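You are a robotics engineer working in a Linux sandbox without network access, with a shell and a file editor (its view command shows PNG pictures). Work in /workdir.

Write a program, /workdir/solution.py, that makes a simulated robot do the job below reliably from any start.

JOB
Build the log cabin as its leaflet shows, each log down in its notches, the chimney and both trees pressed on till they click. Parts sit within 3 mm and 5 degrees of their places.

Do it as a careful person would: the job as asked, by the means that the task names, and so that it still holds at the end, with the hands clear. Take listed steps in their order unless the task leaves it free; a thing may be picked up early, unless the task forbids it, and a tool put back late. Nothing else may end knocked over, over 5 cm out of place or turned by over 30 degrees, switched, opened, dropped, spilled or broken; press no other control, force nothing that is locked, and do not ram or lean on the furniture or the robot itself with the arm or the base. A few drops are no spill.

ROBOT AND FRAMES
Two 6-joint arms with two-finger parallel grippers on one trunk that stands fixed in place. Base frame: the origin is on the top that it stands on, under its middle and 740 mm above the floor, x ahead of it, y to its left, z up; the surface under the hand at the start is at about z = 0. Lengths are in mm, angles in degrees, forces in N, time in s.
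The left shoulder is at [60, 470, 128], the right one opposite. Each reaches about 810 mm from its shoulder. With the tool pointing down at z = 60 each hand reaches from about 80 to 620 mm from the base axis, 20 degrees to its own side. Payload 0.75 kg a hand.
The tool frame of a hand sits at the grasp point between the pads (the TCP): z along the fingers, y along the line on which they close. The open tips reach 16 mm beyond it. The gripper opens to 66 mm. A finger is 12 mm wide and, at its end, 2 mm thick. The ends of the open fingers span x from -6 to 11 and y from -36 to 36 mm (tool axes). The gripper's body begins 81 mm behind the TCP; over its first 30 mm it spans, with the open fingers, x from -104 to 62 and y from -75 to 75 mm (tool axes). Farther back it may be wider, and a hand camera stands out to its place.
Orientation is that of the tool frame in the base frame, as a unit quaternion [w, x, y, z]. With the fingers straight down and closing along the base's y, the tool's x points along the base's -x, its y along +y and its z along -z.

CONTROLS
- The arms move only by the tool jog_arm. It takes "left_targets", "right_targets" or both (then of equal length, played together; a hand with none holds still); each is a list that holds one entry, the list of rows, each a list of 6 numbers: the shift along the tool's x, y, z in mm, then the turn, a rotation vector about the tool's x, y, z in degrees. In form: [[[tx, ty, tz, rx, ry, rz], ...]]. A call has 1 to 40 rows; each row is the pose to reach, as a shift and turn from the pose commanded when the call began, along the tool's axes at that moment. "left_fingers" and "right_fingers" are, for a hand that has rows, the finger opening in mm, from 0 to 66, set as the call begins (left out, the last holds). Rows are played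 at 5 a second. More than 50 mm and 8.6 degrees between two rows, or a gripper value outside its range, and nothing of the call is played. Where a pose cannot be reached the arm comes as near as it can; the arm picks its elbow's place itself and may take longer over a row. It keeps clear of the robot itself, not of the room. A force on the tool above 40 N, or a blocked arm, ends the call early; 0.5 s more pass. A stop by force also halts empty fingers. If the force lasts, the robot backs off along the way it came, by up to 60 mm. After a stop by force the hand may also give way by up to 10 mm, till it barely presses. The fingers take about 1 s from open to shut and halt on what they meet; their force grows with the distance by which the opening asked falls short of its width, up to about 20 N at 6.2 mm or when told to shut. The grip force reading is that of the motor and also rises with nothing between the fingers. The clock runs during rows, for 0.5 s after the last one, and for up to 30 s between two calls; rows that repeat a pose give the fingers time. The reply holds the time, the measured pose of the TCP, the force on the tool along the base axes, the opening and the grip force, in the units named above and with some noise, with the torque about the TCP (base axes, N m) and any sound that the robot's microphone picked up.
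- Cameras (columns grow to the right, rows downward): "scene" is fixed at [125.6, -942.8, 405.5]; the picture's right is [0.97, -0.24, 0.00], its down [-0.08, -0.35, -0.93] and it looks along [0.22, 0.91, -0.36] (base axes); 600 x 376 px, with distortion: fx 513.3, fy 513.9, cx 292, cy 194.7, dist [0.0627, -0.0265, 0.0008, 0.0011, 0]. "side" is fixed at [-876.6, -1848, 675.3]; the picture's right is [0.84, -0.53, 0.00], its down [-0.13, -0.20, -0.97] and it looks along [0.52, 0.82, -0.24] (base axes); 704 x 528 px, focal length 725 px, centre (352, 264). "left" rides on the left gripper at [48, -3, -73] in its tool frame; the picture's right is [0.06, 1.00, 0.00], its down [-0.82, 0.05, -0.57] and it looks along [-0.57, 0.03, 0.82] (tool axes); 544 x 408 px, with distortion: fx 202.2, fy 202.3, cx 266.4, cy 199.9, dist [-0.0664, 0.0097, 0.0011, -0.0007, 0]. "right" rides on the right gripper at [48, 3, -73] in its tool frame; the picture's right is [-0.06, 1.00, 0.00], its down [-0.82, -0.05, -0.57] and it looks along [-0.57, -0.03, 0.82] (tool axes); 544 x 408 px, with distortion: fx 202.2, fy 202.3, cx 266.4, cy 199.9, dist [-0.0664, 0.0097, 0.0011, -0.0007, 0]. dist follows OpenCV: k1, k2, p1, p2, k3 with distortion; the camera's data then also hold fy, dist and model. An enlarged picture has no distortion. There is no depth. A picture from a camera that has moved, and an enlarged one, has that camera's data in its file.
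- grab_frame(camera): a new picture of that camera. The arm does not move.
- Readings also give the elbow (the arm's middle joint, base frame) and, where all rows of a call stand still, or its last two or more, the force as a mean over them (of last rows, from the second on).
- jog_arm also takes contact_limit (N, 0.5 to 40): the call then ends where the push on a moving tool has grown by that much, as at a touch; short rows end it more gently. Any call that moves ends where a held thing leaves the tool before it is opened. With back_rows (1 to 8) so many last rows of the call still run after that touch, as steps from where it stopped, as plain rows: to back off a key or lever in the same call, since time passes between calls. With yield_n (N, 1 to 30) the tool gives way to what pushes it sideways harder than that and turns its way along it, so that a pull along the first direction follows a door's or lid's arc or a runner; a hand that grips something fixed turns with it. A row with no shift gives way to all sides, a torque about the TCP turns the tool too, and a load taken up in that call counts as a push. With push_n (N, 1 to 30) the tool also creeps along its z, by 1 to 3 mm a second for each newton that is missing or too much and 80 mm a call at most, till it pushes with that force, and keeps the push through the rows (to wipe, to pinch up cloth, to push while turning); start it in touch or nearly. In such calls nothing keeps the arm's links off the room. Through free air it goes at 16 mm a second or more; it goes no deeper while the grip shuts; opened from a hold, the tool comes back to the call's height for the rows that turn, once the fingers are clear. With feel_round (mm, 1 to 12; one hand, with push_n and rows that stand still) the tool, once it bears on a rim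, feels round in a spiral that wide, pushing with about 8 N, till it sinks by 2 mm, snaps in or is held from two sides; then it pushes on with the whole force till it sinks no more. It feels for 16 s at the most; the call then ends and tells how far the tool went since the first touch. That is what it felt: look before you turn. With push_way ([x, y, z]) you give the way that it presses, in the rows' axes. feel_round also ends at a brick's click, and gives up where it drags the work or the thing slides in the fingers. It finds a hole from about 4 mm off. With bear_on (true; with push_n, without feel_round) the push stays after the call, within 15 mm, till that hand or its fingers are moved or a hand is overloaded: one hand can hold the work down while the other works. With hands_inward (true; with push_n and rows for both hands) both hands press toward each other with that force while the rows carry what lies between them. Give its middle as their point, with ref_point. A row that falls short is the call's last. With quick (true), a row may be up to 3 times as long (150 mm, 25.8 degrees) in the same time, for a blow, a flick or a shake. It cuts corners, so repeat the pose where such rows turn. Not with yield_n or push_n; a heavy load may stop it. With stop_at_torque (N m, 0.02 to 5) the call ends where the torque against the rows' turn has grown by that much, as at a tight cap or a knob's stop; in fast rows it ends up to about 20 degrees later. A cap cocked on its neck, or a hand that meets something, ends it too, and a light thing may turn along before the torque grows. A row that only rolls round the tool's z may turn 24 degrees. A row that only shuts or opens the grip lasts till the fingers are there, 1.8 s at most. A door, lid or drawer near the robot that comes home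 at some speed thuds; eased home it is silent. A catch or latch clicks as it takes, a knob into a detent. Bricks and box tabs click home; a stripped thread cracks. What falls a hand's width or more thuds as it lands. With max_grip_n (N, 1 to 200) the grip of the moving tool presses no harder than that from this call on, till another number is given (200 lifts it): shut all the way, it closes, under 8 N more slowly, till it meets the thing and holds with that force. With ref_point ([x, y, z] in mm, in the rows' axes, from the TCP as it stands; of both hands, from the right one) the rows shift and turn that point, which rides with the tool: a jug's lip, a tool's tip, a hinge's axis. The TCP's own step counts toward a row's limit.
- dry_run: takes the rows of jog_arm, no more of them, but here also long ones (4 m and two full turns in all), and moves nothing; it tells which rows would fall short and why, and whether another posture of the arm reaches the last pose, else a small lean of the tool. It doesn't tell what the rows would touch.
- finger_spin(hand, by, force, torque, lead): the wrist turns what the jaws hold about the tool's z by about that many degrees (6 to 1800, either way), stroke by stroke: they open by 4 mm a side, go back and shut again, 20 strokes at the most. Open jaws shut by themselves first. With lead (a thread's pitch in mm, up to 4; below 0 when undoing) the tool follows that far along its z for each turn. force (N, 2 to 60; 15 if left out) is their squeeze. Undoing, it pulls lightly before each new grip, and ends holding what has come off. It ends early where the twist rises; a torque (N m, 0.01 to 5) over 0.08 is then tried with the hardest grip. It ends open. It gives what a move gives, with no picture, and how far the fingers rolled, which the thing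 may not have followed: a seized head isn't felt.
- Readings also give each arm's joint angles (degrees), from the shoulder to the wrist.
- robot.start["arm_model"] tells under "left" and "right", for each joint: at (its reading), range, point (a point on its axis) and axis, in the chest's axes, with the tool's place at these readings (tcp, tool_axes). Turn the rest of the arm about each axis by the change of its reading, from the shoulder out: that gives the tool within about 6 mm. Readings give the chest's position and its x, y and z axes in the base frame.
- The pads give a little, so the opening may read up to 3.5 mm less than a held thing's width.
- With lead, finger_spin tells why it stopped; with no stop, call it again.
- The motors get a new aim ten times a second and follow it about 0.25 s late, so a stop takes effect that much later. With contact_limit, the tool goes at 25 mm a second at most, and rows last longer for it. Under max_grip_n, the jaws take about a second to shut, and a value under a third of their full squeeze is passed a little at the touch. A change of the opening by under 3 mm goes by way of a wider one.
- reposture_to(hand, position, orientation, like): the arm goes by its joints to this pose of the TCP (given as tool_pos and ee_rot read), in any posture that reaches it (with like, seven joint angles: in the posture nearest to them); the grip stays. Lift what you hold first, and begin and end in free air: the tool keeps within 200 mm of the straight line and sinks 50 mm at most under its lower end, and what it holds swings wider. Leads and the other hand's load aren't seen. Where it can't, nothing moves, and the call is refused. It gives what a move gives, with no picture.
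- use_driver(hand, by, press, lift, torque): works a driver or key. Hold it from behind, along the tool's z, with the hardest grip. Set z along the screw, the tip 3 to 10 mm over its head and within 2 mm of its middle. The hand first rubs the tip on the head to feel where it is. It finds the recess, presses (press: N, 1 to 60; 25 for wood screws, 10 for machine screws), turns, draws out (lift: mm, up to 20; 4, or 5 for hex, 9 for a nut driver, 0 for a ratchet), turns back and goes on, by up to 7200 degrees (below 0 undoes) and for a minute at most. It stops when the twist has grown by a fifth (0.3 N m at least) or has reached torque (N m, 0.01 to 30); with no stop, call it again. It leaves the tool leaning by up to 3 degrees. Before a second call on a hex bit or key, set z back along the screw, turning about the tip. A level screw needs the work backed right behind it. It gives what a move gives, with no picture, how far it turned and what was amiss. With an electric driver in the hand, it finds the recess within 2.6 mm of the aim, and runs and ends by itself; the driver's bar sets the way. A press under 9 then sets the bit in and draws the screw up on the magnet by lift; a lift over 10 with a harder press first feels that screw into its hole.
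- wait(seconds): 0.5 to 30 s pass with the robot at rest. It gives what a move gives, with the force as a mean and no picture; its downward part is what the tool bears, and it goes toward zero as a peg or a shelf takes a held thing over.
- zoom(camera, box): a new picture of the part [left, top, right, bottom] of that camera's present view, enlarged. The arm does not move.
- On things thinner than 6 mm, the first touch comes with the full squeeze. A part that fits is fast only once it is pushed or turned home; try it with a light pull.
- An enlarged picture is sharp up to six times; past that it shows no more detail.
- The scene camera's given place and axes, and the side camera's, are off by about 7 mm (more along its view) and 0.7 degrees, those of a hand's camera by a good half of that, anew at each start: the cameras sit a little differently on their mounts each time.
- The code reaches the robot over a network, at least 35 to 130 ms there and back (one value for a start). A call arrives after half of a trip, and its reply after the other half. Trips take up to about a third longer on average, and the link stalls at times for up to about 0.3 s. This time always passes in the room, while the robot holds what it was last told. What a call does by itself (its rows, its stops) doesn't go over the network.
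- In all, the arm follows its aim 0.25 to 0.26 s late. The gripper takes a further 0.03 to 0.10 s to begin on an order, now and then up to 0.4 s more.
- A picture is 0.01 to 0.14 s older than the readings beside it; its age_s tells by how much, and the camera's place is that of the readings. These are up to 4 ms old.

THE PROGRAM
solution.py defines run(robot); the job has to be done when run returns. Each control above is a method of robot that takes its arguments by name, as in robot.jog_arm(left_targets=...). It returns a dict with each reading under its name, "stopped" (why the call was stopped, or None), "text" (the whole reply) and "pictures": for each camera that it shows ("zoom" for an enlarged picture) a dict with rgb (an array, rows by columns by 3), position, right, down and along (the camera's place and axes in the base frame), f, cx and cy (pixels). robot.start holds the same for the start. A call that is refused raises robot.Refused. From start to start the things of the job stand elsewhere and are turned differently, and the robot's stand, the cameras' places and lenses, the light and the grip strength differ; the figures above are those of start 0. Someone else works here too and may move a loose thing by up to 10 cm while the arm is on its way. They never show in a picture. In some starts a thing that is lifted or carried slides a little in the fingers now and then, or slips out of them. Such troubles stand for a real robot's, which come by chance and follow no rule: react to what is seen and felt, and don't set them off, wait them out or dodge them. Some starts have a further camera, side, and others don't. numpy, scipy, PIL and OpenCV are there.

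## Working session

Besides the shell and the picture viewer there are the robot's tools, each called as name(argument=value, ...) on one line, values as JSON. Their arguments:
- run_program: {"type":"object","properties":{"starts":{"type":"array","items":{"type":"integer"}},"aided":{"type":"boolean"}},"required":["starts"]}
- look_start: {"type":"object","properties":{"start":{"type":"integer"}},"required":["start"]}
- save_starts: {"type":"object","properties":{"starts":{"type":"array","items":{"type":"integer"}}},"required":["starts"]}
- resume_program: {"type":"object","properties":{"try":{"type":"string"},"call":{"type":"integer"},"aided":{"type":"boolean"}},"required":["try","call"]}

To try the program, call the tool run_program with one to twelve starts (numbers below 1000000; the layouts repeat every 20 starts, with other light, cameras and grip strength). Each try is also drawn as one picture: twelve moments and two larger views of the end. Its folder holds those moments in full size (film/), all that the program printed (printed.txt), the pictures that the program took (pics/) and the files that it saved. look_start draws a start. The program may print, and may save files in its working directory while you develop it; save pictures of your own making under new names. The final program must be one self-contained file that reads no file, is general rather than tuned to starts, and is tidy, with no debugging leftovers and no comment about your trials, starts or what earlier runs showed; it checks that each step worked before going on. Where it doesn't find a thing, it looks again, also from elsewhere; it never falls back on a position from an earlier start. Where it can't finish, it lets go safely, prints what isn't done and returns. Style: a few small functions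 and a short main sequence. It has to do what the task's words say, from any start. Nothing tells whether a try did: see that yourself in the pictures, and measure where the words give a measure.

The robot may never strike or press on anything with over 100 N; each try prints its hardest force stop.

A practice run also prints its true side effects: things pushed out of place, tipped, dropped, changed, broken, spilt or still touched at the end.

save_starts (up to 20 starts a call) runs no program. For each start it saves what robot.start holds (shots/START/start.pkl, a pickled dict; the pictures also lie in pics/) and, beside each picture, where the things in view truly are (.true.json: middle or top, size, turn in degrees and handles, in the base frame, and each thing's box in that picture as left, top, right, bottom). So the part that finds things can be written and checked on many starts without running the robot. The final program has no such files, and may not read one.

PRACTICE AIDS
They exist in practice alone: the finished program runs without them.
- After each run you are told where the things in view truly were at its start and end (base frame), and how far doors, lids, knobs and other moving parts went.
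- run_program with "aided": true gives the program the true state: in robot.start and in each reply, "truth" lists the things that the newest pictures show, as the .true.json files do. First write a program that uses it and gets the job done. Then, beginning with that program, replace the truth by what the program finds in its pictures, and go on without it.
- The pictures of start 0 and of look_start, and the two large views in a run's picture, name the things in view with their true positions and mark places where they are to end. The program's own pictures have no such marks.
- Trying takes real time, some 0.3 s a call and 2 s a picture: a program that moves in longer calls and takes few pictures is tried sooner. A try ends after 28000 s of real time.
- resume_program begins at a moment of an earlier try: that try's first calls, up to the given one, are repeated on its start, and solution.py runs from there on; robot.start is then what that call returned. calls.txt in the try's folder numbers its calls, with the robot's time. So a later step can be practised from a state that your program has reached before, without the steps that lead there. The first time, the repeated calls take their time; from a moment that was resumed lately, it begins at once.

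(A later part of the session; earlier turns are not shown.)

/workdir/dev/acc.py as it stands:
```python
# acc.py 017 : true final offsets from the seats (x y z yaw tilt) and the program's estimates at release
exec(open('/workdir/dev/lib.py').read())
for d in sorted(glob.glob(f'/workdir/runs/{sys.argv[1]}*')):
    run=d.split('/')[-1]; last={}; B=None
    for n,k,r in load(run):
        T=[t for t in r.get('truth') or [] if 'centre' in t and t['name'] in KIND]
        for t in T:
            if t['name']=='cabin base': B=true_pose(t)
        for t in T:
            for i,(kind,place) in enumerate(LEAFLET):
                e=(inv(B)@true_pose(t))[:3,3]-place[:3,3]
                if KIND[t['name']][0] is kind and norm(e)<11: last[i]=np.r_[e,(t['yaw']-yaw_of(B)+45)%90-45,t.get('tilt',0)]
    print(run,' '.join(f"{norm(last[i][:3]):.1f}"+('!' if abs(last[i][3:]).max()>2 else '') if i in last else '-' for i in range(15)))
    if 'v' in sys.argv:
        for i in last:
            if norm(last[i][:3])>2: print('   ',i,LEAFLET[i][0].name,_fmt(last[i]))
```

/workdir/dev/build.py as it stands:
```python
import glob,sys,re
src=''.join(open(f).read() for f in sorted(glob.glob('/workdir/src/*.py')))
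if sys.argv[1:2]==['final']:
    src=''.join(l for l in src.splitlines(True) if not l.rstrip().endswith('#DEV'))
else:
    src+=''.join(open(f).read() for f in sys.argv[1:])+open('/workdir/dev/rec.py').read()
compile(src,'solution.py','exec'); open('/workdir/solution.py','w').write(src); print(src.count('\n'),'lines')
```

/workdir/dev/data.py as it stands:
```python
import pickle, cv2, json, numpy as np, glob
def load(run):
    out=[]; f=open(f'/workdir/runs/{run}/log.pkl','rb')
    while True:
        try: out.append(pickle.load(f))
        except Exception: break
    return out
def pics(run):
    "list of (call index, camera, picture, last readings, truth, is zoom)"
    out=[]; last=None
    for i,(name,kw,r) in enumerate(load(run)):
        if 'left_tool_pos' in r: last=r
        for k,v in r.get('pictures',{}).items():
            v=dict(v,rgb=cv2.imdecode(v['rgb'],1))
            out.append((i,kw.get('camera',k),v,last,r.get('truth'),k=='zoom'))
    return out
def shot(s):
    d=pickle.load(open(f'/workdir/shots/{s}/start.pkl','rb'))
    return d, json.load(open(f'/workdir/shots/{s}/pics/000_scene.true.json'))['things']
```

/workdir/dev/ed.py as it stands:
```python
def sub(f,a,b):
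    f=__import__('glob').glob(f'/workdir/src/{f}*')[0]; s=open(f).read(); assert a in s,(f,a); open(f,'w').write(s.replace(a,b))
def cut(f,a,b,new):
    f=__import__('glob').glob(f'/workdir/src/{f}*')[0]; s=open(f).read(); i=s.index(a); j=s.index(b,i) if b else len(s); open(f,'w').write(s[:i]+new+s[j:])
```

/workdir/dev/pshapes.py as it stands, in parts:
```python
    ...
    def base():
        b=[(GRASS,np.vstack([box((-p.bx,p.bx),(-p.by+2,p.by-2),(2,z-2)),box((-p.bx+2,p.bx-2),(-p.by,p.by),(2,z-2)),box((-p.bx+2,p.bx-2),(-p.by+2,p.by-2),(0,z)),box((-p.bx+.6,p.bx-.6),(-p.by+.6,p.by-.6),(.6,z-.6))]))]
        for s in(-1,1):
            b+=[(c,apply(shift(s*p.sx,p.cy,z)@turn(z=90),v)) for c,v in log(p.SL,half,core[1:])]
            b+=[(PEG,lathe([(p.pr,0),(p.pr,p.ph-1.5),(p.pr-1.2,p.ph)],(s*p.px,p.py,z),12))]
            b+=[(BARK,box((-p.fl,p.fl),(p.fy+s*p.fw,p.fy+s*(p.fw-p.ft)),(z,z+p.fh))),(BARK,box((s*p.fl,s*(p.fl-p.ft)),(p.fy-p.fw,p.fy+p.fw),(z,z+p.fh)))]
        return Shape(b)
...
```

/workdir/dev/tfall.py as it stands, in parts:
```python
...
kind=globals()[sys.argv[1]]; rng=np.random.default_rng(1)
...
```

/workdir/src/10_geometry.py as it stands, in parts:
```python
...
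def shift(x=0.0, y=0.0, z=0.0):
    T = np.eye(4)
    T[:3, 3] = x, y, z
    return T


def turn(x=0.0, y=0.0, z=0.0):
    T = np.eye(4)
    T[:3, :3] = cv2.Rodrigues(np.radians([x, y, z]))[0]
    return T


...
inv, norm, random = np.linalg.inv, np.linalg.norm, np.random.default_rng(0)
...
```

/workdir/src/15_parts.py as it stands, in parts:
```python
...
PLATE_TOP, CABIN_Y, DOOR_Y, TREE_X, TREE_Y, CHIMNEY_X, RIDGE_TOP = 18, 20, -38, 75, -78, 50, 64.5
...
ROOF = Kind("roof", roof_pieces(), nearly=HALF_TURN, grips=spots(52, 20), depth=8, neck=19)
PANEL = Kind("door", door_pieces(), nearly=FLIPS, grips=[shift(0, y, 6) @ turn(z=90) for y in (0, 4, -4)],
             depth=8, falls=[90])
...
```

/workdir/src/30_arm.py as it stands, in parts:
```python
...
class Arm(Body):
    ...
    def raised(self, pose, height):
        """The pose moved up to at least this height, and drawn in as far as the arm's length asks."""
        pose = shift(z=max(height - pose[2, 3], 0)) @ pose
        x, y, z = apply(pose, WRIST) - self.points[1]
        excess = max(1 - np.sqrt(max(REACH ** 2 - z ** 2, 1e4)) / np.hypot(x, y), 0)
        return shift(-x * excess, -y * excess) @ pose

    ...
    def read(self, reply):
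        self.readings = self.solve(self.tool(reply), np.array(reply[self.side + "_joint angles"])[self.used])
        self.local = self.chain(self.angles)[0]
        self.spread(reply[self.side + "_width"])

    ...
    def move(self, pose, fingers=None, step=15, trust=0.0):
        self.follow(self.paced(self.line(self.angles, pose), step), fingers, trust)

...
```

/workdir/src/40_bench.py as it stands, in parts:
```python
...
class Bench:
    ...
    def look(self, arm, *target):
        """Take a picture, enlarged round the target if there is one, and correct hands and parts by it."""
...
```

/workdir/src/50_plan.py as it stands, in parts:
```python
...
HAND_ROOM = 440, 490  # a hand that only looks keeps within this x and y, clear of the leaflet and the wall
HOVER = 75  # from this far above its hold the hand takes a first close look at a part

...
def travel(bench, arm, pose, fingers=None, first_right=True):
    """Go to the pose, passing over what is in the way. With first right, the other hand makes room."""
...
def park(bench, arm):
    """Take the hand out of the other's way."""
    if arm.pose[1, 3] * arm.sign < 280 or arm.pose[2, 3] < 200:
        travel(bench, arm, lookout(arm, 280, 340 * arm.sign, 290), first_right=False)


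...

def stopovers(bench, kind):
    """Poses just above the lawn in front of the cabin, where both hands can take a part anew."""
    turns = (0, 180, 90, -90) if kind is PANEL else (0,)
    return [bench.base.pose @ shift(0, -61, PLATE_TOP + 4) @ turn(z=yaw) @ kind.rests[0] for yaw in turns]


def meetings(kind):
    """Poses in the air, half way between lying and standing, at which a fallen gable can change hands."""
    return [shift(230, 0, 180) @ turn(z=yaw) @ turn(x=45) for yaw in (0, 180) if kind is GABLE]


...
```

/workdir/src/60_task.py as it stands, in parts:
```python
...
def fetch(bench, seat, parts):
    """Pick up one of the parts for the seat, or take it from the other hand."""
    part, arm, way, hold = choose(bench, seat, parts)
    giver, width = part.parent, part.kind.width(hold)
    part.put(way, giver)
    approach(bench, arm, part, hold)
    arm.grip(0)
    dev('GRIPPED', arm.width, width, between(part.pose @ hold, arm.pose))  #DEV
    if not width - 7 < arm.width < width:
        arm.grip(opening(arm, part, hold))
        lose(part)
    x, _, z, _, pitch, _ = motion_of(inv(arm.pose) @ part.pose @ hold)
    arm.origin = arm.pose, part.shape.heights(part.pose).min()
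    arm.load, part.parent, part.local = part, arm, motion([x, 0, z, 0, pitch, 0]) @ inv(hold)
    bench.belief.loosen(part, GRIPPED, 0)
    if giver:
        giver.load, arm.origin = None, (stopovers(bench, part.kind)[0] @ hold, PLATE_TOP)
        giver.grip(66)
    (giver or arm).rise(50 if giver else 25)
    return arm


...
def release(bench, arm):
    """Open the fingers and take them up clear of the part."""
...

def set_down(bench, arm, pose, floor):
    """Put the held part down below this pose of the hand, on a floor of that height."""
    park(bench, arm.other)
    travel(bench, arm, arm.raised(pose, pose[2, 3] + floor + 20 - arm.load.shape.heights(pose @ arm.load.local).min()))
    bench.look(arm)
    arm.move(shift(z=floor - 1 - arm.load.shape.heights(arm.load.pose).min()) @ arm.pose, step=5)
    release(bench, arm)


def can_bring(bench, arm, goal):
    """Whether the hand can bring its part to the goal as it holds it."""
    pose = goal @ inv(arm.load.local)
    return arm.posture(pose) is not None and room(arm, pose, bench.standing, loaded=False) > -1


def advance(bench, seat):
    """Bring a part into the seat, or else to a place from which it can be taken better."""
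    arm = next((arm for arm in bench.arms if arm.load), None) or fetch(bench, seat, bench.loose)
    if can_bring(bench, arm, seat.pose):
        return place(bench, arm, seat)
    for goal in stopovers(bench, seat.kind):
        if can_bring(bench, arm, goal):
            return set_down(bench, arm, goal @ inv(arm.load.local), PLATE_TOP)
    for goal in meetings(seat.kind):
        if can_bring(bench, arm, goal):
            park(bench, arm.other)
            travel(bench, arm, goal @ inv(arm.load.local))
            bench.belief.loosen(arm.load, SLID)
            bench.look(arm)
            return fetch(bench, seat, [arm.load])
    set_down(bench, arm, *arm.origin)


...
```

View /workdir/start0/pics/000_scene.png

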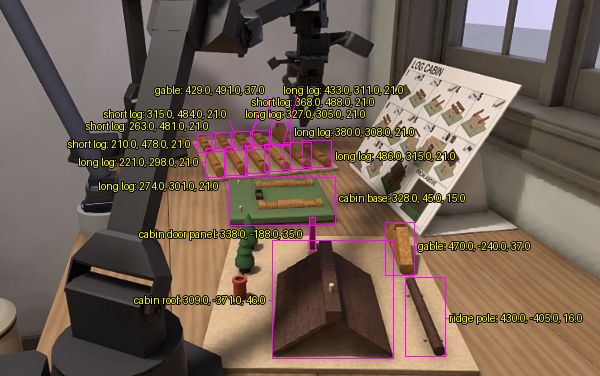

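View /workdir/start0/pics/000_left.png

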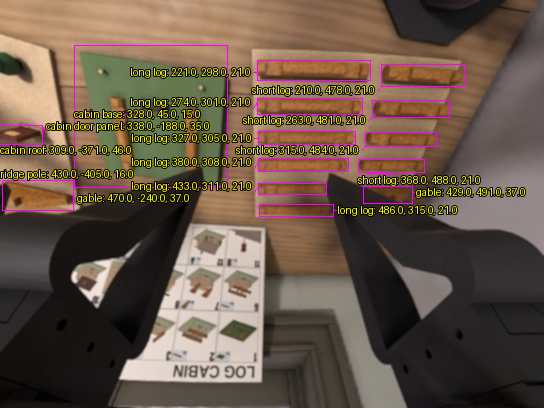

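View /workdir/start0/pics/000_right.png

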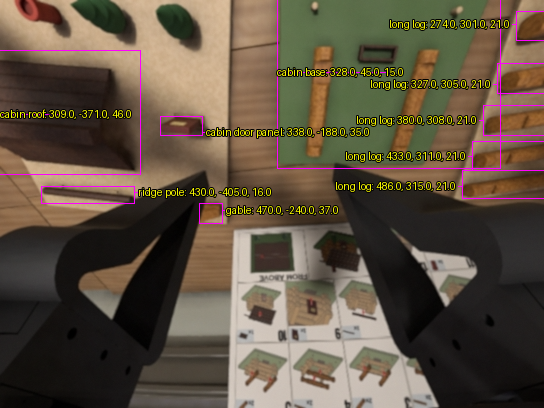

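```bash
cd /workdir; export OMP_NUM_THREADS=1; python3 - <<'E'
exec(open('dev/ed.py').read())
cut('50','def stopovers','def meetings','''def stopovers(bench, kind):
    """Poses just above the lawn, or else the table, in front of the cabin, where both hands can take a part anew."""
    turns = (0, 180, 90, -90) if kind is PANEL else () if kind is ROOF else (0,)
    y, z = (TREE_Y, PLATE_TOP) if kind.shape.radius < TREE_X - 8 else (-135, 0)
    return [bench.base.pose @ shift(0, y, z + SKIM) @ turn(z=yaw) @ kind.rests[0] for yaw in turns]


''')
sub('50','HOVER = 75  #','SKIM = 4  # a part that is to be set down is planned for this far above the ground\nHOVER = 75  #')
sub('60','''    arm.origin = arm.pose, part.shape.heights(part.pose).min()
''','''    arm.origin = stopovers(bench, part.kind)[0] if giver else shift(z=SKIM) @ part.pose
''')
sub('60','''        giver.load, arm.origin = None, (stopovers(bench, part.kind)[0] @ hold, PLATE_TOP)
''','''        giver.load = None
''')
cut('60','def set_down','def can_bring','''def set_down(bench, arm, goal):
    """Put the held part down just below the goal."""
    park(bench, arm.other)
    travel(bench, arm, arm.raised(shift(z=20) @ goal @ inv(arm.load.local), 0))
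    bench.look(arm)
    heights = arm.load.shape.heights
    arm.move(shift(z=heights(goal).min() - heights(arm.load.pose).min() - SKIM - 1) @ arm.pose, step=5)
    release(bench, arm)


''')
sub('60','set_down(bench, arm, goal @ inv(arm.load.local), PLATE_TOP)','set_down(bench, arm, goal)')
sub('60','*arm.origin','arm.origin')
E
(python3 dev/tfall.py GABLE 0 1 2 3 4 5 6 7; python3 dev/tfall.py LONG_LOG 0 1 2 3 ;  python3 dev/tfall.py SHORT_LOG 0 1 2 3) > /tmp/a.txt 2>&1 &
(python3 dev/tfall.py PANEL 0 1 2 3; python3 dev/tfall.py TREE 0 1 2 3 ;  python3 dev/tfall.py CHIMNEY 0 1 2 3) > /tmp/b.txt 2>&1; wait; cat /tmp/a.txt /tmp/b.txt | cut -c1-200
```

```text
0 10 l:meet>r:stop>l:seat(2) l:meet>r:stop>l:seat(2) l:meet>r:stop>l:seat(2) l:meet>r:stop>l:seat(1) l:meet>r:stop>l:seat(2) l:meet>r:stop>l:seat(2)
0 11 r:meet>l:seat(1) r:meet>l:seat(1) r:meet>l:seat(2) r:meet>l:seat(1) r:meet>l:seat(1) r:meet>l:seat(1)
1 10 l:meet>r:stop>l:seat(2) l:meet>r:stop>l:seat(2) l:meet>r:stop>l:seat(2) l:meet>r:stop>l:seat(1) l:meet>r:stop>l:seat(2) l:meet>r:stop>l:seat(1)
1 11 r:meet>l:seat(2) r:meet>l:seat(2) r:meet>l:seat(1) r:meet>l:seat(1) r:meet>l:seat(1) r:meet>l:seat(1)
2 10 l:meet>r:stop>l:seat(3) l:meet>r:stop>l:seat(2) l:meet>r:stop>l:seat(2) l:meet>r:stop>l:seat(2) l:meet>r:stop>l:seat(2) l:meet>r:stop>l:seat(2)
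2 11 r:meet>l:seat(1) r:meet>l:seat(1) r:meet>l:seat(1) r:meet>l:seat(1) r:meet>l:seat(1) r:meet>l:seat(1)
3 10 l:meet>r:stop>l:seat(2) l:meet>r:stop>l:seat(2) l:meet>r:stop>l:seat(2) l:meet>r:stop>l:seat(2) l:meet>r:stop>l:seat(2) l:meet>r:stop>l:seat(2)
3 11 r:meet>l:seat(1) r:meet>l:seat(1) r:meet>l:seat(1) r:meet>l:seat(1) r:meet>l:seat(1) r:meet>l:seat(1)
4 10 l:meet>r:stop>l:seat(3) l:meet>r:stop>l:seat(3) l:meet>r:stop>l:seat(3) l:meet>r:stop>l:seat(2) l:meet>r:stop>l:seat(2) l:meet>r:stop>l:seat(2)
4 11 r:meet>l:seat(1) r:meet>l:seat(2) r:meet>l:seat(2) r:meet>l:seat(1) r:meet>l:seat(1) r:meet>l:seat(2)
5 10 l:meet>r:stop>l:seat(2) l:meet>r:stop>l:seat(2) l:meet>r:stop>l:seat(2) l:meet>r:stop>l:seat(2) l:meet>r:stop>l:seat(2) l:meet>r:stop>l:seat(2)
5 11 r:meet>l:seat(1) r:meet>l:seat(1) r:meet>l:seat(1) r:meet>l:seat(1) r:meet>l:seat(1) r:meet>l:seat(1)
6 10 l:meet>r:stop>l:seat(2) l:meet>r:stop>l:seat(2) l:meet>r:stop>l:seat(2) l:meet>r:stop>l:seat(2) l:meet>r:stop>l:seat(2) l:meet>r:stop>l:seat(2)
6 11 r:meet>l:seat(1) r:meet>l:seat(1) r:meet>l:seat(1) r:meet>l:seat(1) r:meet>l:seat(1) r:meet>l:seat(1)
7 10 l:meet>r:stop>l:seat(2) l:meet>r:stop>l:seat(2) l:meet>r:stop>l:seat(1) l:meet>r:stop>l:seat(1) l:meet>r:stop>l:seat(2) l:meet>r:stop>l:seat(3)
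7 11 r:meet>l:seat(1) r:meet>l:seat(1) r:meet>l:seat(1) r:meet>l:seat(1) r:meet>l:seat(1) r:meet>l:seat(1)
0 8 l:seat(0) l:seat(1) l:seat(1) l:seat(1) l:seat(0) FAIL(4)
0 9 l:seat(2) l:seat(1) l:seat(2) l:seat(2) l:seat(1) l:seat(1)
1 8 l:seat(2) l:seat(3) l:seat(1) l:seat(1) l:seat(2) l:seat(2)
1 9 l:seat(3) l:seat(2) l:seat(2) l:seat(1) l:seat(1) l:seat(2)
2 8 l:seat(1) l:seat(1) l:seat(2) l:seat(1) l:seat(2) l:seat(1)
2 9 l:seat(2) l:seat(1) FAIL(6) l:seat(1) l:seat(1) l:seat(1)
3 8 l:seat(1) l:seat(1) l:seat(2) l:seat(1) l:seat(1) l:seat(1)
3 9 l:seat(1) l:seat(2) l:seat(1) l:seat(1) l:seat(2) l:seat(1)
0 6 FAIL(4) FAIL(1) l:seat(0) l:seat(1) l:seat(2) l:seat(5)
0 7 l:seat(1) l:stop>r:seat(4) l:stop>r:seat(2) l:seat(1) l:seat(1) l:stop>r:seat(2)
1 6 l:seat(2) l:seat(2) l:seat(2) l:seat(2) l:seat(2) l:seat(2)
1 7 l:stop>r:seat(2) l:seat(1) l:seat(1) l:stop>r:seat(1) l:seat(1) l:seat(1)
2 6 l:seat(2) l:seat(0) l:seat(2) l:seat(1) l:seat(2) l:seat(2)
2 7 l:seat(1) l:seat(1) l:stop>r:seat(1) l:seat(0) l:seat(1) l:seat(2)
3 6 l:seat(2) l:seat(1) l:seat(6) l:seat(2) l:seat(1) l:seat(3)
3 7 l:stop>r:seat(2) l:seat(1) l:seat(2) l:seat(1) l:stop>r:seat(2) l:seat(1)
0 13 FAIL(2) FAIL(1) FAIL(1) r:seat(0) r:seat(0) FAIL(2)
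1 13 FAIL(1) FAIL(1) FAIL(3) r:seat(1) r:seat(1) FAIL(3)
2 13 FAIL(2) r:stop>l:seat(3) r:seat(1) r:seat(0) r:seat(0) FAIL(3)
3 13 FAIL(1) FAIL(0) FAIL(3) r:seat(1) FAIL(1) FAIL(1)
0 16 FAIL(4) FAIL(2) FAIL(4) FAIL(2) FAIL(2) FAIL(2)
0 17 FAIL(2) FAIL(2) FAIL(3) FAIL(3) FAIL(3) FAIL(3)
1 16 FAIL(2) FAIL(3) FAIL(2) FAIL(4) FAIL(2) FAIL(5)
1 17 FAIL(2) FAIL(1) FAIL(2) FAIL(2) FAIL(3) FAIL(4)
2 16 FAIL(2) FAIL(2) FAIL(2) FAIL(3) FAIL(4) FAIL(2)
2 17 FAIL(3) FAIL(3) FAIL(3) FAIL(2) FAIL(2) FAIL(2)
3 16 FAIL(4) FAIL(4) FAIL(3) FAIL(2) FAIL(2) FAIL(1)
3 17 FAIL(2) FAIL(2) FAIL(2) FAIL(4) FAIL(2) FAIL(2)
0 15 FAIL(17) r:seat(3) FAIL(5) r:seat(4) FAIL(17) r:seat(4)
1 15 r:seat(5) FAIL(6) r:seat(5) FAIL(10) FAIL(2) r:seat(5)
2 15 r:seat(3) FAIL(11) r:seat(2) r:seat(3) r:seat(3) FAIL(15)
3 15 r:seat(4) FAIL(7) FAIL(19) r:seat(4) FAIL(18) r:seat(4)
```

```bash
cd /workdir; for d in runs/01[2-8]*; do echo "$d picks $(grep -c GRIPPED $d/dev.txt) $(grep -n 'GRIPPED\|left the tool' $d/dev.txt | awk '/GRIPPED/{n++; t=$3} /left the tool/{print "SLIP at pick",n,"t",$3,"gripped at",t}')"; done; python3 - <<'E'
import pickle
d=pickle.load(open('/workdir/shots/0/start.pkl','rb')); print(d['arm_model']['left']['range'])
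E
```

```text
runs/012_start0 picks  
runs/012_start1 picks  
runs/012_start2 picks  
runs/013_start0 picks 2 SLIP at pick 1 t 44 gripped at 39
SLIP at pick 1 t 44 gripped at 39
runs/013_start1 picks 10 
runs/014_start1 picks 2 
runs/014_start3 picks 4 
runs/014_start4 picks 12 
runs/014_start5 picks 2 
runs/015_start1 picks 14 
runs/015_start3 picks 12 
runs/015_start4 picks 14 
runs/015_start5 picks 1 
runs/016_start5 picks 3 
runs/016_start6 picks 2 
runs/017_start0 picks 1 
runs/017_start2 picks 3 
runs/017_start5 picks 15 
runs/017_start6 picks 17 SLIP at pick 4 t 211 gripped at 202
SLIP at pick 4 t 211 gripped at 202
runs/018_start0 picks 16 
runs/018_start2 picks 17 
runs/018_start21 picks 21 SLIP at pick 6 t 271 gripped at 266
SLIP at pick 6 t 271 gripped at 266
runs/018_start23 picks 12 SLIP at pick 12 t 557 gripped at 550
SLIP at pick 12 t 557 gripped at 550
runs/018_start27 picks 16 
runs/018_start28 picks 16 
runs/018_start29 picks 16 
runs/018_start30 picks 16 
runs/018_start31 picks 13 SLIP at pick 5 t 231 gripped at 228
SLIP at pick 5 t 231 gripped at 228
runs/018_start34 picks 16 
[[-175.0, 175.0], [-104.0, 70.0], [0.0, 0.0], [2.0, 178.0], [-175.0, 175.0], [-105.0, 126.0], [-175.0, 175.0]]grep: runs/012_start0/dev.txt: No such file or directory
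grep: runs/012_start0/dev.txt: No such file or directory
grep: runs/012_start1/dev.txt: No such file or directory
grep: runs/012_start1/dev.txt: No such file or directory
grep: runs/012_start2/dev.txt: No such file or directory
grep: runs/012_start2/dev.txt: No such file or directory
```

```bash
cd /workdir; python3 dev/build.py; cp -r src /tmp/src_019
```

```text
1555 lines
```

run_program(starts=[32,33,35,36,37,38,39,44], aided=true)

```text
start 32: the program ran to its end; ended at 1135 s after 818 calls; force stops 0; side effects: none; picture: runs/019_start32/film.png
truly, at the start (base frame, mm): cabin base middle [328.0, 31.0, 15.0], turned -88.0 degrees; long log middle [214.0, 267.0, 21.0], turned -92.0 degrees; long log middle [267.0, 265.0, 21.0], turned -92.0 degrees; short log middle [222.0, 447.0, 21.0], turned -92.0 degrees; short log middle [275.0, 445.0, 21.0], turned -92.0 degrees; long log middle [320.0, 263.0, 21.0], turned -92.0 degrees; long log middle [373.0, 261.0, 21.0], turned -92.0 degrees; short log middle [327.0, 443.0, 21.0], turned -92.0 degrees; short log middle [380.0, 441.0, 21.0], turned -92.0 degrees; long log middle [426.0, 258.0, 21.0], turned -92.0 degrees; long log middle [479.0, 256.0, 21.0], turned -92.0 degrees; gable middle [441.0, 438.0, 37.0], turned -92.0 degrees; gable middle [471.0, -246.0, 37.0], turned -100.0 degrees; ridge pole middle [442.0, -413.0, 16.0], turned -100.0 degrees; cabin door panel middle [336.0, -202.0, 35.0], turned -100.0 degrees; cabin roof middle [320.0, -387.0, 46.0], turned -100.0 degrees
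truly, at the end (base frame, mm): cabin base middle [328.0, 31.0, 15.0], turned -88.0 degrees; long log middle [312.0, 31.0, 77.0], turned -87.0 degrees; long log middle [310.0, 29.0, 30.0], turned -88.0 degrees; short log middle [351.0, -28.0, 65.0], turned -178.0 degrees; short log middle [346.0, 92.0, 65.0], turned 2.0 degrees; long log middle [310.0, 29.0, 53.0], turned -88.0 degrees; long log middle [386.0, 34.0, 77.0], turned -88.0 degrees; short log middle [351.0, -29.0, 42.0], turned -177.0 degrees; short log middle [345.0, 91.0, 42.0], turned 3.0 degrees; long log middle [385.0, 33.0, 53.0], turned -88.0 degrees; long log middle [385.0, 33.0, 30.0], turned -88.0 degrees; gable middle [347.0, 93.0, 105.0], turned 2.0 degrees; gable middle [352.0, -27.0, 105.0], turned -178.0 degrees; ridge pole middle [349.0, 33.0, 126.0], turned -88.0 degrees; cabin door panel middle [290.0, 29.0, 44.0], turned -87.0 degrees; cabin roof middle [350.0, 30.0, 127.0], turned -88.0 degrees
 661  896 INTERRUPTED the tree did not go down
 692  936 INTERRUPTED the tree did not go down
 706  949 INTERRUPTED the tree did not go down
 755 1045 INTERRUPTED the tree did not go down
The cabin is built.

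start 33: the program ran to its end; ended at 1088 s after 820 calls; force stops 0; side effects: none; picture: runs/019_start33/film.png
truly, at the start (base frame, mm): cabin base middle [326.0, 33.0, 15.0], turned -86.0 degrees; long log middle [216.0, 307.0, 21.0], turned -88.0 degrees; long log middle [269.0, 309.0, 21.0], turned -88.0 degrees; short log middle [210.0, 487.0, 21.0], turned -88.0 degrees; short log middle [263.0, 489.0, 21.0], turned -88.0 degrees; long log middle [322.0, 311.0, 21.0], turned -88.0 degrees; long log middle [375.0, 313.0, 21.0], turned -88.0 degrees; short log middle [316.0, 491.0, 21.0], turned -88.0 degrees; short log middle [369.0, 492.0, 21.0], turned -88.0 degrees; long log middle [428.0, 314.0, 21.0], turned -88.0 degrees; long log middle [481.0, 316.0, 21.0], turned -88.0 degrees; gable middle [430.0, 494.0, 37.0], turned -88.0 degrees; gable middle [459.0, -177.0, 37.0], turned -87.0 degrees; ridge pole middle [467.0, -347.0, 16.0], turned -87.0 degrees; cabin door panel middle [318.0, -164.0, 35.0], turned -87.0 degrees; cabin roof middle [342.0, -348.0, 46.0], turned -87.0 degrees
truly, at the end (base frame, mm): cabin base middle [326.0, 33.0, 15.0], turned -86.0 degrees; long log middle [308.0, 32.0, 53.0], turned -86.0 degrees; long log middle [309.0, 32.0, 30.0], turned -86.0 degrees; short log middle [350.0, -25.0, 65.0], turned -176.0 degrees; short log middle [343.0, 93.0, 65.0], turned -176.0 degrees; long log middle [310.0, 32.0, 77.0], turned -87.0 degrees; long log middle [385.0, 37.0, 77.0], turned -87.0 degrees; short log middle [350.0, -25.0, 42.0], turned 3.0 degrees; short log middle [342.0, 93.0, 42.0], turned -176.0 degrees; long log middle [384.0, 37.0, 53.0], turned -86.0 degrees; long log middle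 [384.0, 37.0, 30.0], turned -86.0 degrees; gable middle [343.0, 94.0, 105.0], turned -176.0 degrees; gable middle [350.0, -25.0, 105.0], turned -176.0 degrees; ridge pole middle [346.0, 36.0, 126.0], turned -86.0 degrees; cabin door panel middle [288.0, 31.0, 44.0], turned 94.0 degrees; cabin roof middle [347.0, 34.0, 127.0], turned -86.0 degrees
 759 1002 INTERRUPTED the tree did not go down
The cabin is built.

start 35: the program ran to its end; ended at 965 s after 713 calls; force stops 0; side effects: none; picture: runs/019_start35/film.png
truly, at the start (base frame, mm): cabin base middle [298.0, 49.0, 15.0], turned -95.0 degrees; long log middle [227.0, 285.0, 21.0], turned -87.0 degrees; long log middle [280.0, 288.0, 21.0], turned -87.0 degrees; short log middle [218.0, 465.0, 21.0], turned -87.0 degrees; short log middle [271.0, 468.0, 21.0], turned -87.0 degrees; long log middle [333.0, 291.0, 21.0], turned -87.0 degrees; long log middle [386.0, 294.0, 21.0], turned -87.0 degrees; short log middle [324.0, 471.0, 21.0], turned -87.0 degrees; short log middle [377.0, 473.0, 21.0], turned -87.0 degrees; long log middle [439.0, 296.0, 21.0], turned -87.0 degrees; long log middle [492.0, 299.0, 21.0], turned -87.0 degrees; gable middle [437.0, 477.0, 37.0], turned -87.0 degrees; gable middle [467.0, -216.0, 37.0], turned -101.0 degrees; ridge pole middle [434.0, -383.0, 16.0], turned -101.0 degrees; cabin door panel middle [334.0, -169.0, 35.0], turned -101.0 degrees; cabin roof middle [312.0, -353.0, 46.0], turned -101.0 degrees
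truly, at the end (base frame, mm): cabin base middle [298.0, 49.0, 15.0], turned -95.0 degrees; long log middle [280.0, 51.0, 30.0], turned -95.0 degrees; long log middle [280.0, 50.0, 53.0], turned -95.0 degrees; short log middle [313.0, -12.0, 65.0], turned -5.0 degrees; short log middle [323.0, 107.0, 65.0], turned -5.0 degrees; long log middle [282.0, 51.0, 77.0], turned -95.0 degrees; long log middle [356.0, 45.0, 77.0], turned -95.0 degrees; short log middle [312.0, -13.0, 42.0], turned -5.0 degrees; short log middle [323.0, 107.0, 42.0], turned -5.0 degrees; long log middle [355.0, 43.0, 30.0], turned -95.0 degrees; long log middle [354.0, 44.0, 53.0], turned -95.0 degrees; gable middle [324.0, 107.0, 105.0], turned -5.0 degrees; gable middle [313.0, -11.0, 105.0], turned 175.0 degrees; ridge pole middle [319.0, 48.0, 126.0], turned -95.0 degrees; cabin door panel middle [259.0, 53.0, 44.0], turned -95.0 degrees; cabin roof middle [319.0, 45.0, 127.0], turned -95.0 degrees
 555  723 INTERRUPTED the door did not go down
The cabin is built.

start 36: the program ran to its end; ended at 927 s after 630 calls; force stops 0; side effects: none; picture: runs/019_start36/film.png
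truly, at the start (base frame, mm): cabin base middle [349.0, 35.0, 15.0], turned -95.0 degrees; long log middle [198.0, 302.0, 21.0], turned -96.0 degrees; long log middle [251.0, 297.0, 21.0], turned -96.0 degrees; short log middle [216.0, 481.0, 21.0], turned -96.0 degrees; short log middle [269.0, 476.0, 21.0], turned -96.0 degrees; long log middle [304.0, 292.0, 21.0], turned -96.0 degrees; long log middle [356.0, 286.0, 21.0], turned -96.0 degrees; short log middle [322.0, 471.0, 21.0], turned -96.0 degrees; short log middle [375.0, 465.0, 21.0], turned -96.0 degrees; long log middle [409.0, 281.0, 21.0], turned -96.0 degrees; long log middle [462.0, 276.0, 21.0], turned -96.0 degrees; gable middle [435.0, 459.0, 37.0], turned -96.0 degrees; gable middle [468.0, -238.0, 37.0], turned -99.0 degrees; ridge pole middle [442.0, -406.0, 16.0], turned -99.0 degrees; cabin door panel middle [332.0, -198.0, 35.0], turned -99.0 degrees; cabin roof middle [320.0, -383.0, 46.0], turned -99.0 degrees
truly, at the end (base frame, mm): cabin base middle [349.0, 35.0, 15.0], turned -95.0 degrees; long log middle [332.0, 36.0, 77.0], turned -95.0 degrees; long log middle [406.0, 29.0, 77.0], turned -95.0 degrees; short log middle [365.0, -27.0, 65.0], turned 175.0 degrees; short log middle [374.0, 93.0, 65.0], turned 175.0 degrees; long log middle [332.0, 36.0, 30.0], turned -95.0 degrees; long log middle [331.0, 35.0, 53.0], turned -95.0 degrees; short log middle [365.0, -27.0, 42.0], turned -5.0 degrees; short log middle [374.0, 92.0, 42.0], turned 175.0 degrees; long log middle [407.0, 29.0, 53.0], turned -95.0 degrees; long log middle [406.0, 29.0, 30.0], turned -95.0 degrees; gable middle [375.0, 93.0, 105.0], turned 175.0 degrees; gable middle [365.0, -26.0, 105.0], turned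 175.0 degrees; ridge pole middle [370.0, 34.0, 126.0], turned -95.0 degrees; cabin door panel middle [311.0, 38.0, 44.0], turned -94.0 degrees; cabin roof middle [369.0, 33.0, 127.0], turned -95.0 degrees
 303  405 INTERRUPTED stopped in row 12 (left hand): the held thing left the tool; the commanded pose is now the measured one
 490  695 INTERRUPTED stopped in row 10 (right hand): the held thing left the tool; the commanded pose is now the measured one
The cabin is built.

start 37: the program ran to its end; ended at 1043 s after 754 calls; force stops 0; side effects: none; picture: runs/019_start37/film.png
truly, at the start (base frame, mm): cabin base middle [324.0, 54.0, 15.0], turned -91.0 degrees; long log middle [231.0, 277.0, 21.0], turned -86.0 degrees; long log middle [284.0, 281.0, 21.0], turned -86.0 degrees; short log middle [219.0, 457.0, 21.0], turned -86.0 degrees; short log middle [272.0, 460.0, 21.0], turned -86.0 degrees; long log middle [337.0, 284.0, 21.0], turned -86.0 degrees; long log middle [390.0, 288.0, 21.0], turned -86.0 degrees; short log middle [325.0, 464.0, 21.0], turned -86.0 degrees; short log middle [378.0, 468.0, 21.0], turned -86.0 degrees; long log middle [443.0, 292.0, 21.0], turned -86.0 degrees; long log middle [495.0, 295.0, 21.0], turned -86.0 degrees; gable middle [438.0, 472.0, 37.0], turned -86.0 degrees; gable middle [453.0, -163.0, 37.0], turned -87.0 degrees; ridge pole middle [460.0, -333.0, 16.0], turned -87.0 degrees; cabin door panel middle [312.0, -150.0, 35.0], turned -87.0 degrees; cabin roof middle [335.0, -334.0, 46.0], turned -87.0 degrees
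truly, at the end (base frame, mm): cabin base middle [324.0, 54.0, 15.0], turned -91.0 degrees; long log middle [306.0, 55.0, 30.0], turned -91.0 degrees; long log middle [306.0, 53.0, 53.0], turned -91.0 degrees; short log middle [342.0, -7.0, 65.0], turned 179.0 degrees; short log middle [344.0, 113.0, 65.0], turned -1.0 degrees; long log middle [306.0, 54.0, 77.0], turned -91.0 degrees; long log middle [380.0, 52.0, 53.0], turned -91.0 degrees; short log middle [342.0, -7.0, 42.0], turned -1.0 degrees; short log middle [345.0, 113.0, 42.0], turned -1.0 degrees; long log middle [380.0, 52.0, 30.0], turned -92.0 degrees; long log middle [381.0, 53.0, 77.0], turned -91.0 degrees; gable middle [345.0, 113.0, 105.0], turned -1.0 degrees; gable middle [343.0, -6.0, 105.0], turned 179.0 degrees; ridge pole middle [343.0, 55.0, 126.0], turned -91.0 degrees; cabin door panel middle [285.0, 56.0, 44.0], turned -91.0 degrees; cabin roof middle [344.0, 54.0, 127.0], turned -91.0 degrees
  57   63 INTERRUPTED the long log has moved
 554  715 INTERRUPTED the tree did not go down
 569  730 INTERRUPTED the tree did not go down
 597  762 INTERRUPTED the tree did not go down
 636  851 INTERRUPTED the tree did not go down
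 655  870 INTERRUPTED the tree did not go down
 674  890 INTERRUPTED the tree did not go down
 730 1000 INTERRUPTED the tree did not go down
 745 1015 INTERRUPTED the tree did not go down
Not done: tree, tree

start 38: the program ran to its end; ended at 269 s after 207 calls; force stops 8, the hardest at 40 N; side effects: none; picture: runs/019_start38/film.png
truly, at the start (base frame, mm): cabin base middle [345.0, 42.0, 15.0], turned -88.0 degrees; long log middle [210.0, 330.0, 21.0], turned -94.0 degrees; long log middle [263.0, 326.0, 21.0], turned -94.0 degrees; short log middle [223.0, 510.0, 21.0], turned -94.0 degrees; short log middle [276.0, 506.0, 21.0], turned -94.0 degrees; long log middle [316.0, 322.0, 21.0], turned -94.0 degrees; long log middle [368.0, 318.0, 21.0], turned -94.0 degrees; short log middle [329.0, 502.0, 21.0], turned -94.0 degrees; short log middle [382.0, 498.0, 21.0], turned -94.0 degrees; long log middle [421.0, 314.0, 21.0], turned -94.0 degrees; long log middle [474.0, 310.0, 21.0], turned -94.0 degrees; gable middle [443.0, 493.0, 37.0], turned -94.0 degrees; gable middle [477.0, -180.0, 37.0], turned -93.0 degrees; ridge pole middle [468.0, -350.0, 16.0], turned -93.0 degrees; cabin door panel middle [338.0, -153.0, 35.0], turned -93.0 degrees; cabin roof middle [344.0, -339.0, 46.0], turned -93.0 degrees
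truly, at the end (base frame, mm): cabin base middle [345.0, 42.0, 15.0], turned -88.0 degrees; long log middle [210.0, 330.0, 21.0], turned -94.0 degrees; long log middle [263.0, 326.0, 21.0], turned -94.0 degrees; short log middle [223.0, 510.0, 21.0], turned -94.0 degrees; short log middle [276.0, 506.0, 21.0], turned -94.0 degrees; long log middle [328.0, 41.0, 30.0], turned -87.0 degrees; long log middle [368.0, 318.0, 21.0], turned -94.0 degrees; short log middle [329.0, 502.0, 21.0], turned -94.0 degrees; short log middle [363.0, 103.0, 42.0], turned -178.0 degrees; long log middle [421.0, 314.0, 21.0], turned -94.0 degrees; long log middle [402.0, 44.0, 30.0], turned -88.0 degrees; gable middle [443.0, 493.0, 37.0], turned -94.0 degrees; gable middle [477.0, -180.0, 37.0], turned -93.0 degrees; ridge pole middle [468.0, -350.0, 16.0], turned -93.0 degrees; cabin door panel middle [338.0, -153.0, 35.0], turned -93.0 degrees; cabin roof middle [344.0, -339.0, 46.0], turned -93.0 degrees
 174  216 INTERRUPTED stopped in row 6 (left hand): the force on the tool passed its limit at 40 N (the readings are from after the stop); the command
 180  224 INTERRUPTED stopped in row 6 (left hand): the force on the tool passed its limit at 40 N (the readings are from after the stop); the command
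 184  230 INTERRUPTED stopped in row 8 (left hand): the force on the tool passed its limit at 40 N (the readings are from after the stop); the command
 188  236 INTERRUPTED stopped in row 7 (left hand): the force on the tool passed its limit at 40 N (the readings are from after the stop); the command
 192  242 INTERRUPTED stopped in row 6 (left hand): the force on the tool passed its limit at 40 N (the readings are from after the stop); the command
 196  247 INTERRUPTED stopped in row 7 (left hand): the force on the tool passed its limit at 40 N (the readings are from after the stop); the command
 200  253 INTERRUPTED stopped in row 7 (left hand): the force on the tool passed its limit at 40 N (the readings are from after the stop); the command
 204  259 INTERRUPTED stopped in row 6 (left hand): the force on the tool passed its limit at 40 N (the readings are from after the stop); the command
Not done: short log, long log, long log, short log, short log, long log, long log, gable, gable, ridge pole, door, roof, chimney, tree, tree

start 39: the program ran to its end; ended at 239 s after 180 calls; force stops 8, the hardest at 40 N; side effects: none; picture: runs/019_start39/film.png
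truly, at the start (base frame, mm): cabin base middle [359.0, 30.0, 15.0], turned -90.0 degrees; long log middle [223.0, 308.0, 21.0], turned -87.0 degrees; long log middle [276.0, 311.0, 21.0], turned -87.0 degrees; short log middle [212.0, 488.0, 21.0], turned -87.0 degrees; short log middle [265.0, 491.0, 21.0], turned -87.0 degrees; long log middle [329.0, 314.0, 21.0], turned -87.0 degrees; long log middle [382.0, 317.0, 21.0], turned -87.0 degrees; short log middle [318.0, 494.0, 21.0], turned -87.0 degrees; short log middle [371.0, 497.0, 21.0], turned -87.0 degrees; long log middle [435.0, 321.0, 21.0], turned -87.0 degrees; long log middle [487.0, 324.0, 21.0], turned -87.0 degrees; gable middle [432.0, 501.0, 37.0], turned -87.0 degrees; gable middle [481.0, -187.0, 37.0], turned -91.0 degrees; ridge pole middle [477.0, -357.0, 16.0], turned -91.0 degrees; cabin door panel middle [342.0, -164.0, 35.0], turned -91.0 degrees; cabin roof middle [352.0, -349.0, 46.0], turned -91.0 degrees
truly, at the end (base frame, mm): cabin base middle [359.0, 30.0, 15.0], turned -90.0 degrees; long log middle [223.0, 308.0, 21.0], turned -87.0 degrees; long log middle [342.0, 31.0, 30.0], turned -90.0 degrees; short log middle [212.0, 488.0, 21.0], turned -87.0 degrees; short log middle [265.0, 491.0, 21.0], turned -87.0 degrees; long log middle [329.0, 314.0, 21.0], turned -87.0 degrees; long log middle [382.0, 317.0, 21.0], turned -87.0 degrees; short log middle [318.0, 494.0, 21.0], turned -87.0 degrees; short log middle [378.0, 91.0, 42.0], turned -180.0 degrees; long log middle [435.0, 321.0, 21.0], turned -87.0 degrees; long log middle [417.0, 30.0, 30.0], turned -90.0 degrees; gable middle [432.0, 501.0, 37.0], turned -87.0 degrees; gable middle [481.0, -187.0, 37.0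], turned -91.0 degrees; ridge pole middle [477.0, -357.0, 16.0], turned -91.0 degrees; cabin door panel middle [342.0, -164.0, 35.0], turned -91.0 degrees; cabin roof middle [352.0, -349.0, 46.0], turned -91.0 degrees
 149  188 INTERRUPTED stopped in row 7 (left hand): the force on the tool passed its limit at 40 N (the readings are from after the stop); the command
 153  194 INTERRUPTED stopped in row 7 (left hand): the force on the tool passed its limit at 40 N (the readings are from after the stop); the command
 157  200 INTERRUPTED stopped in row 6 (left hand): the force on the tool passed its limit at 40 N (the readings are from after the stop); the command
 161  206 INTERRUPTED stopped in row 7 (left hand): the force on the tool passed its limit at 40 N (the readings are from after the stop); the command
 165  212 INTERRUPTED stopped in row 7 (left hand): the force on the tool passed its limit at 40 N (the readings are from after the stop); the command
 169  217 INTERRUPTED stopped in row 6 (left hand): the force on the tool passed its limit at 40 N (the readings are from after the stop); the command
 173  223 INTERRUPTED stopped in row 6 (left hand): the force on the tool passed its limit at 40 N (the readings are from after the stop); the command
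 177  229 INTERRUPTED stopped in row 6 (left hand): the force on the tool passed its limit at 40 N (the readings are from after the stop); the command
Not done: short log, long log, long log, short log, short log, long log, long log, gable, gable, ridge pole, door, roof, chimney, tree, tree

start 44: the program ran to its end; ended at 897 s after 642 calls; force stops 0; side effects: none; picture: runs/019_start44/film.png
truly, at the start (base frame, mm): cabin base middle [312.0, 44.0, 15.0], turned -95.0 degrees; long log middle [212.0, 335.0, 21.0], turned -96.0 degrees; long log middle [264.0, 329.0, 21.0], turned -96.0 degrees; short log middle [230.0, 514.0, 21.0], turned -96.0 degrees; short log middle [283.0, 508.0, 21.0], turned -96.0 degrees; long log middle [317.0, 324.0, 21.0], turned -96.0 degrees; long log middle [370.0, 318.0, 21.0], turned -96.0 degrees; short log middle [336.0, 503.0, 21.0], turned -96.0 degrees; short log middle [388.0, 497.0, 21.0], turned -96.0 degrees; long log middle [422.0, 313.0, 21.0], turned -96.0 degrees; long log middle [475.0, 307.0, 21.0], turned -96.0 degrees; gable middle [449.0, 491.0, 37.0], turned -96.0 degrees; gable middle [465.0, -211.0, 37.0], turned -88.0 degrees; ridge pole middle [470.0, -381.0, 16.0], turned -88.0 degrees; cabin door panel middle [325.0, -195.0, 35.0], turned -88.0 degrees; cabin roof middle [345.0, -380.0, 46.0], turned -88.0 degrees
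truly, at the end (base frame, mm): cabin base middle [312.0, 44.0, 15.0], turned -95.0 degrees; long log middle [295.0, 46.0, 77.0], turned -95.0 degrees; long log middle [295.0, 45.0, 30.0], turned -94.0 degrees; short log middle [327.0, -18.0, 65.0], turned 175.0 degrees; short log middle [336.0, 102.0, 65.0], turned 175.0 degrees; long log middle [295.0, 44.0, 53.0], turned -94.0 degrees; long log middle [369.0, 40.0, 77.0], turned -95.0 degrees; short log middle [328.0, -18.0, 42.0], turned 176.0 degrees; short log middle [337.0, 101.0, 42.0], turned 175.0 degrees; long log middle [370.0, 39.0, 53.0], turned -95.0 degrees; long log middle [369.0, 40.0, 30.0], turned -94.0 degrees; gable middle [338.0, 102.0, 105.0], turned 175.0 degrees; gable middle [328.0, -17.0, 105.0], turned 175.0 degrees; ridge pole middle [333.0, 42.0, 126.0], turned -94.0 degrees; cabin door panel middle [274.0, 48.0, 44.0], turned -95.0 degrees; cabin roof middle [332.0, 37.0, 127.0], turned -95.0 degrees
The cabin is built.
```

```bash
cd /workdir; export OMP_NUM_THREADS=1; python3 dev/acc.py 019 v; awk '$1>=160 && $1<=182' runs/019_start38/dev.txt | cut -c1-230; cat dev/moves.py dev/show.py
```

```text
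019_start32 0.5 1.5 1.2 1.2 0.7 1.6 0.5 1.0 1.2 1.6 1.7 2.3 1.6 0.7 2.7
    11 gable [-1.2 1.96 .20 .00 .00]
    14 roof [1.77 1.95 .50 .00 .00]
019_start33 0.6 0.5 1.3 0.6 0.8 0.8 1.8 0.6 1.7 1.5 1.3 0.5 1.6 0.7 1.2
019_start35 1.0 0.7 0.3 0.9 1.4 0.9 0.4 0.7 1.3 1.5 0.9 1.6 1.3 1.3 2.5
    14 roof [2.15 1.27 .50 .00 .00]
019_start36 1.0 0.7 1.1 1.4 1.3 1.7 0.4 1.4 1.1 0.7 0.9 1.4 1.3 0.3 0.6
019_start37 1.8 0.9 0.7 1.2 1.9 1.5 1.3 1.2 0.6 0.7 0.7 0.4 1.7 1.7 0.6
019_start38 0.5 0.6 0.5 - 7.7 10.6 9.5 - - - - - - - -
    4 long log [-1.04 -1.43 7.5 .00 1]
    5 long log [.34 -1.52 -10.5 .00 .00]
    6 short log [1.66 .05 -9.4 .00 .00]
019_start39 0.5 1.1 1.4 - 10.0 10.6! 6.6 - - - - - - - -
    4 long log [2 2.5 -9.5 .00 1]
    5 long log [-1 .50 -10.5 .00 3]
    6 short log [.00 .00 6.6 .00 .00]
019_start44 1.1 0.7 1.1 1.4 0.9 1.7 1.2 0.7 1.1 0.7 0.9 1.4 1.1 0.7 5.3
    14 roof [5.23 .53 .50 .00 .00]
 160  201   settle [-.02 .38 -.07] 0.18
 161  201 look right [.02 -.01 .04 -.01 .00 .03] base 0.98 999 all 0.92 2714 surprise 3
 162  201 look left [-.16 .09 .02 .01 -.00 -.04] base 1.00 871 all 0.95 2700 surprise 5
 162  201 inspect [-.03 -.01 .26 .14 -.09 -.01] doubt [.41 .22 .56 .67 .26 .22] True
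 162  201 OVER [.17 -.36 .40 .08 -.27 .07]
 164  203 look right [.05 .01 .04 -.01 -.00 .01] base 0.98 947 all 0.92 2485 surprise 3
 165  203 look left [-.03 .10 .07 -.04 -.01 .03] base 1.00 829 all 0.95 2608 surprise 4
 165  203 inspect [.07 .01 -.37 -.04 .18 .03] doubt [.43 .23 .59 .68 .30 .23] True
 165  203 DOWN [.58 -.24 .13 -.03 -.13 .12] False
 168  206 look right [.02 -.01 .01 -.01 -.01 .01] base 0.99 970 all 0.93 2697 surprise 3
 169  206 look left [.23 -.21 .01 .03 .01 .08] base 0.98 1028 all 0.93 3206 surprise 3
 169  206 inspect [-.16 -.25 .37 -.58 .29 .06] doubt [.22 .17 .27 1.13 .27 .17] True
 169  206 PLACED short log [.53 -.19 -.10 -.61 .15 .19]
 169  206 PLAN short log 3.54 left hold [-5.11 .00 8.95] z [.34 .02 -.94] x [.94 .05 .34] [-22 2 133 22 57 51] [65 43 60 -20 70 -107]
 169  206 travel left [319 507 104] height 90.92
 171  212 look left [.91 -.41 -.08 .08 .17 -.13] base 0.00 0 all 0.97 2156 surprise 12
 173  214 look left [.53 -.15 -.31 .00 .04 .10] base 0.00 0 all 0.98 2003 surprise 5
 174  216 STOP stopped in row 6 (left hand): the force on the tool passed its limit at 40 N (the readings are from after the stop); the commanded pose is now the measured one
 174  216 INTERRUPTED stopped in row 6 (left hand): the force on the tool passed its limit at 40 N (the readings are from after the stop); the commanded pose is now the measured one
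 175  218 PLAN short log 3.54 left hold [-5.11 .00 8.95] z [.34 .02 -.94] x [.94 .05 .34] [-22 2 132 22 57 51] [65 43 60 -20 70 -107]
 175  218 travel left [319 507 104] height 84.60
 177  220 look left [-.24 .01 -.04 -.02 -.00 -.11] base 0.00 0 all 0.97 2153 surprise 6
 179  222 look left [.65 -.20 -.03 .03 .03 .04] base 0.00 0 all 0.98 2162 surprise 4
 180  224 STOP stopped in row 6 (left hand): the force on the tool passed its limit at 40 N (the readings are from after the stop); the commanded pose is now the measured one
 180  224 INTERRUPTED stopped in row 6 (left hand): the force on the tool passed its limit at 40 N (the readings are from after the stop); the commanded pose is now the measured one
 181  226 PLAN short log 3.53 left hold [-5.11 .00 8.95] z [.34 .02 -.94] x [.94 .05 .34] [-22 2 133 22 57 51] [65 43 60 -20 70 -107]
 181  226 travel left [319 507 104] height 97.82
# usage: moves.py run...  -> changes of true poses between pictures (things not seen before at that pose)
import sys; sys.path.insert(0,'/workdir/dev')
from data import *
for run in sys.argv[1:]:
    if ':' in run: run,a,b=run.split(':'); a,b=int(a),int(b)
    else: a,b=0,9999
    seen=[]; print(run)
    for i,(n,k,r) in enumerate(load(run)):
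        for t in r.get('truth') or []:
            if 'centre' not in t: continue
            v=np.r_[t['centre'],t['yaw'],t.get('tilt',0)]
            if not any(m==t['name'] and abs(v-w).max()<2.5 for m,w in seen):
                seen.append((t['name'],v))
                if i and a<=i<=b: print('  ',i,t['name'],v.astype(int))
# usage: show.py run n [n...]  -> overlays of the logged states with those call numbers
exec(open('/workdir/dev/lib.py').read())
KINDS={k.name:k for k,_ in LEAFLET}
def states(run):
    f=open(f'/workdir/runs/{run}/states.pkl','rb'); out=[]
    while True:
        try: out.append(pickle.load(f))
        except Exception: return out
_c={}
def recall(run,st):
    if run not in _c:
        _c.clear(); L=load(run)
        class Rb: start=dec(L[0][2])
        _c[run]=L,Bench(Rb)
    L,b=_c[run]; b.base.local=st['base']; b.base.found=True; b.belief.covariance=st['cov'].astype(float)
    for a,(pose,cam,w,col,bias,ra) in zip(b.arms,st['arms']): a.local,a.camera.local,a.colours,a.bias,a.readings,a.last_seen,a.load=pose,cam,col,bias,ra,ra,None; a.spread(w)
    for p,(name,pose,par,found) in zip(b.parts,st['parts']):
        p.put(pose); p.found=found
        if par=='base': p.put(pose,b.base)
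        elif par: a=b.arms[par=='right']; p.put(pose,a); a.load=p
    for s,i in zip(b.seats,st['seats']): s.part=b.parts[i] if i>=0 else None
    views=[]
    for n,pose in st['views']:
        name,kw,r=L[n]; a=b.arms[kw['camera']=='right']; v=a.view(list(dec(r)['pictures'].values())[0]); v.n=n
        views.append(v)
    return b,views,b.parts[st['part']] if st['part']>=0 else None
if __name__=='__main__' and sys.argv[0].endswith('show.py'):
    run=sys.argv[1]; S=states(run); ims=[]; raw='raw' in sys.argv
    for n in [int(x) for x in sys.argv[2:] if x.isdigit()]:
        st=[s for s in S if s['n']<=n][-1]; b,views,part=recall(run,st)
        for v in views:
            im=overlay(v,b.known,k=2,Outline=Outline) if not raw else cv2.resize(np.uint8(v.rgb[::-1,::-1,::-1]),None,fx=2,fy=2)
            cv2.putText(im,str(v.n),(5,30),0,1,(0,255,255),2); ims.append(im)
    mont(ims,2 if len(ims)<=4 else 3,'/tmp/m.png',0.7 if len(ims)<=4 else 0.55)
```

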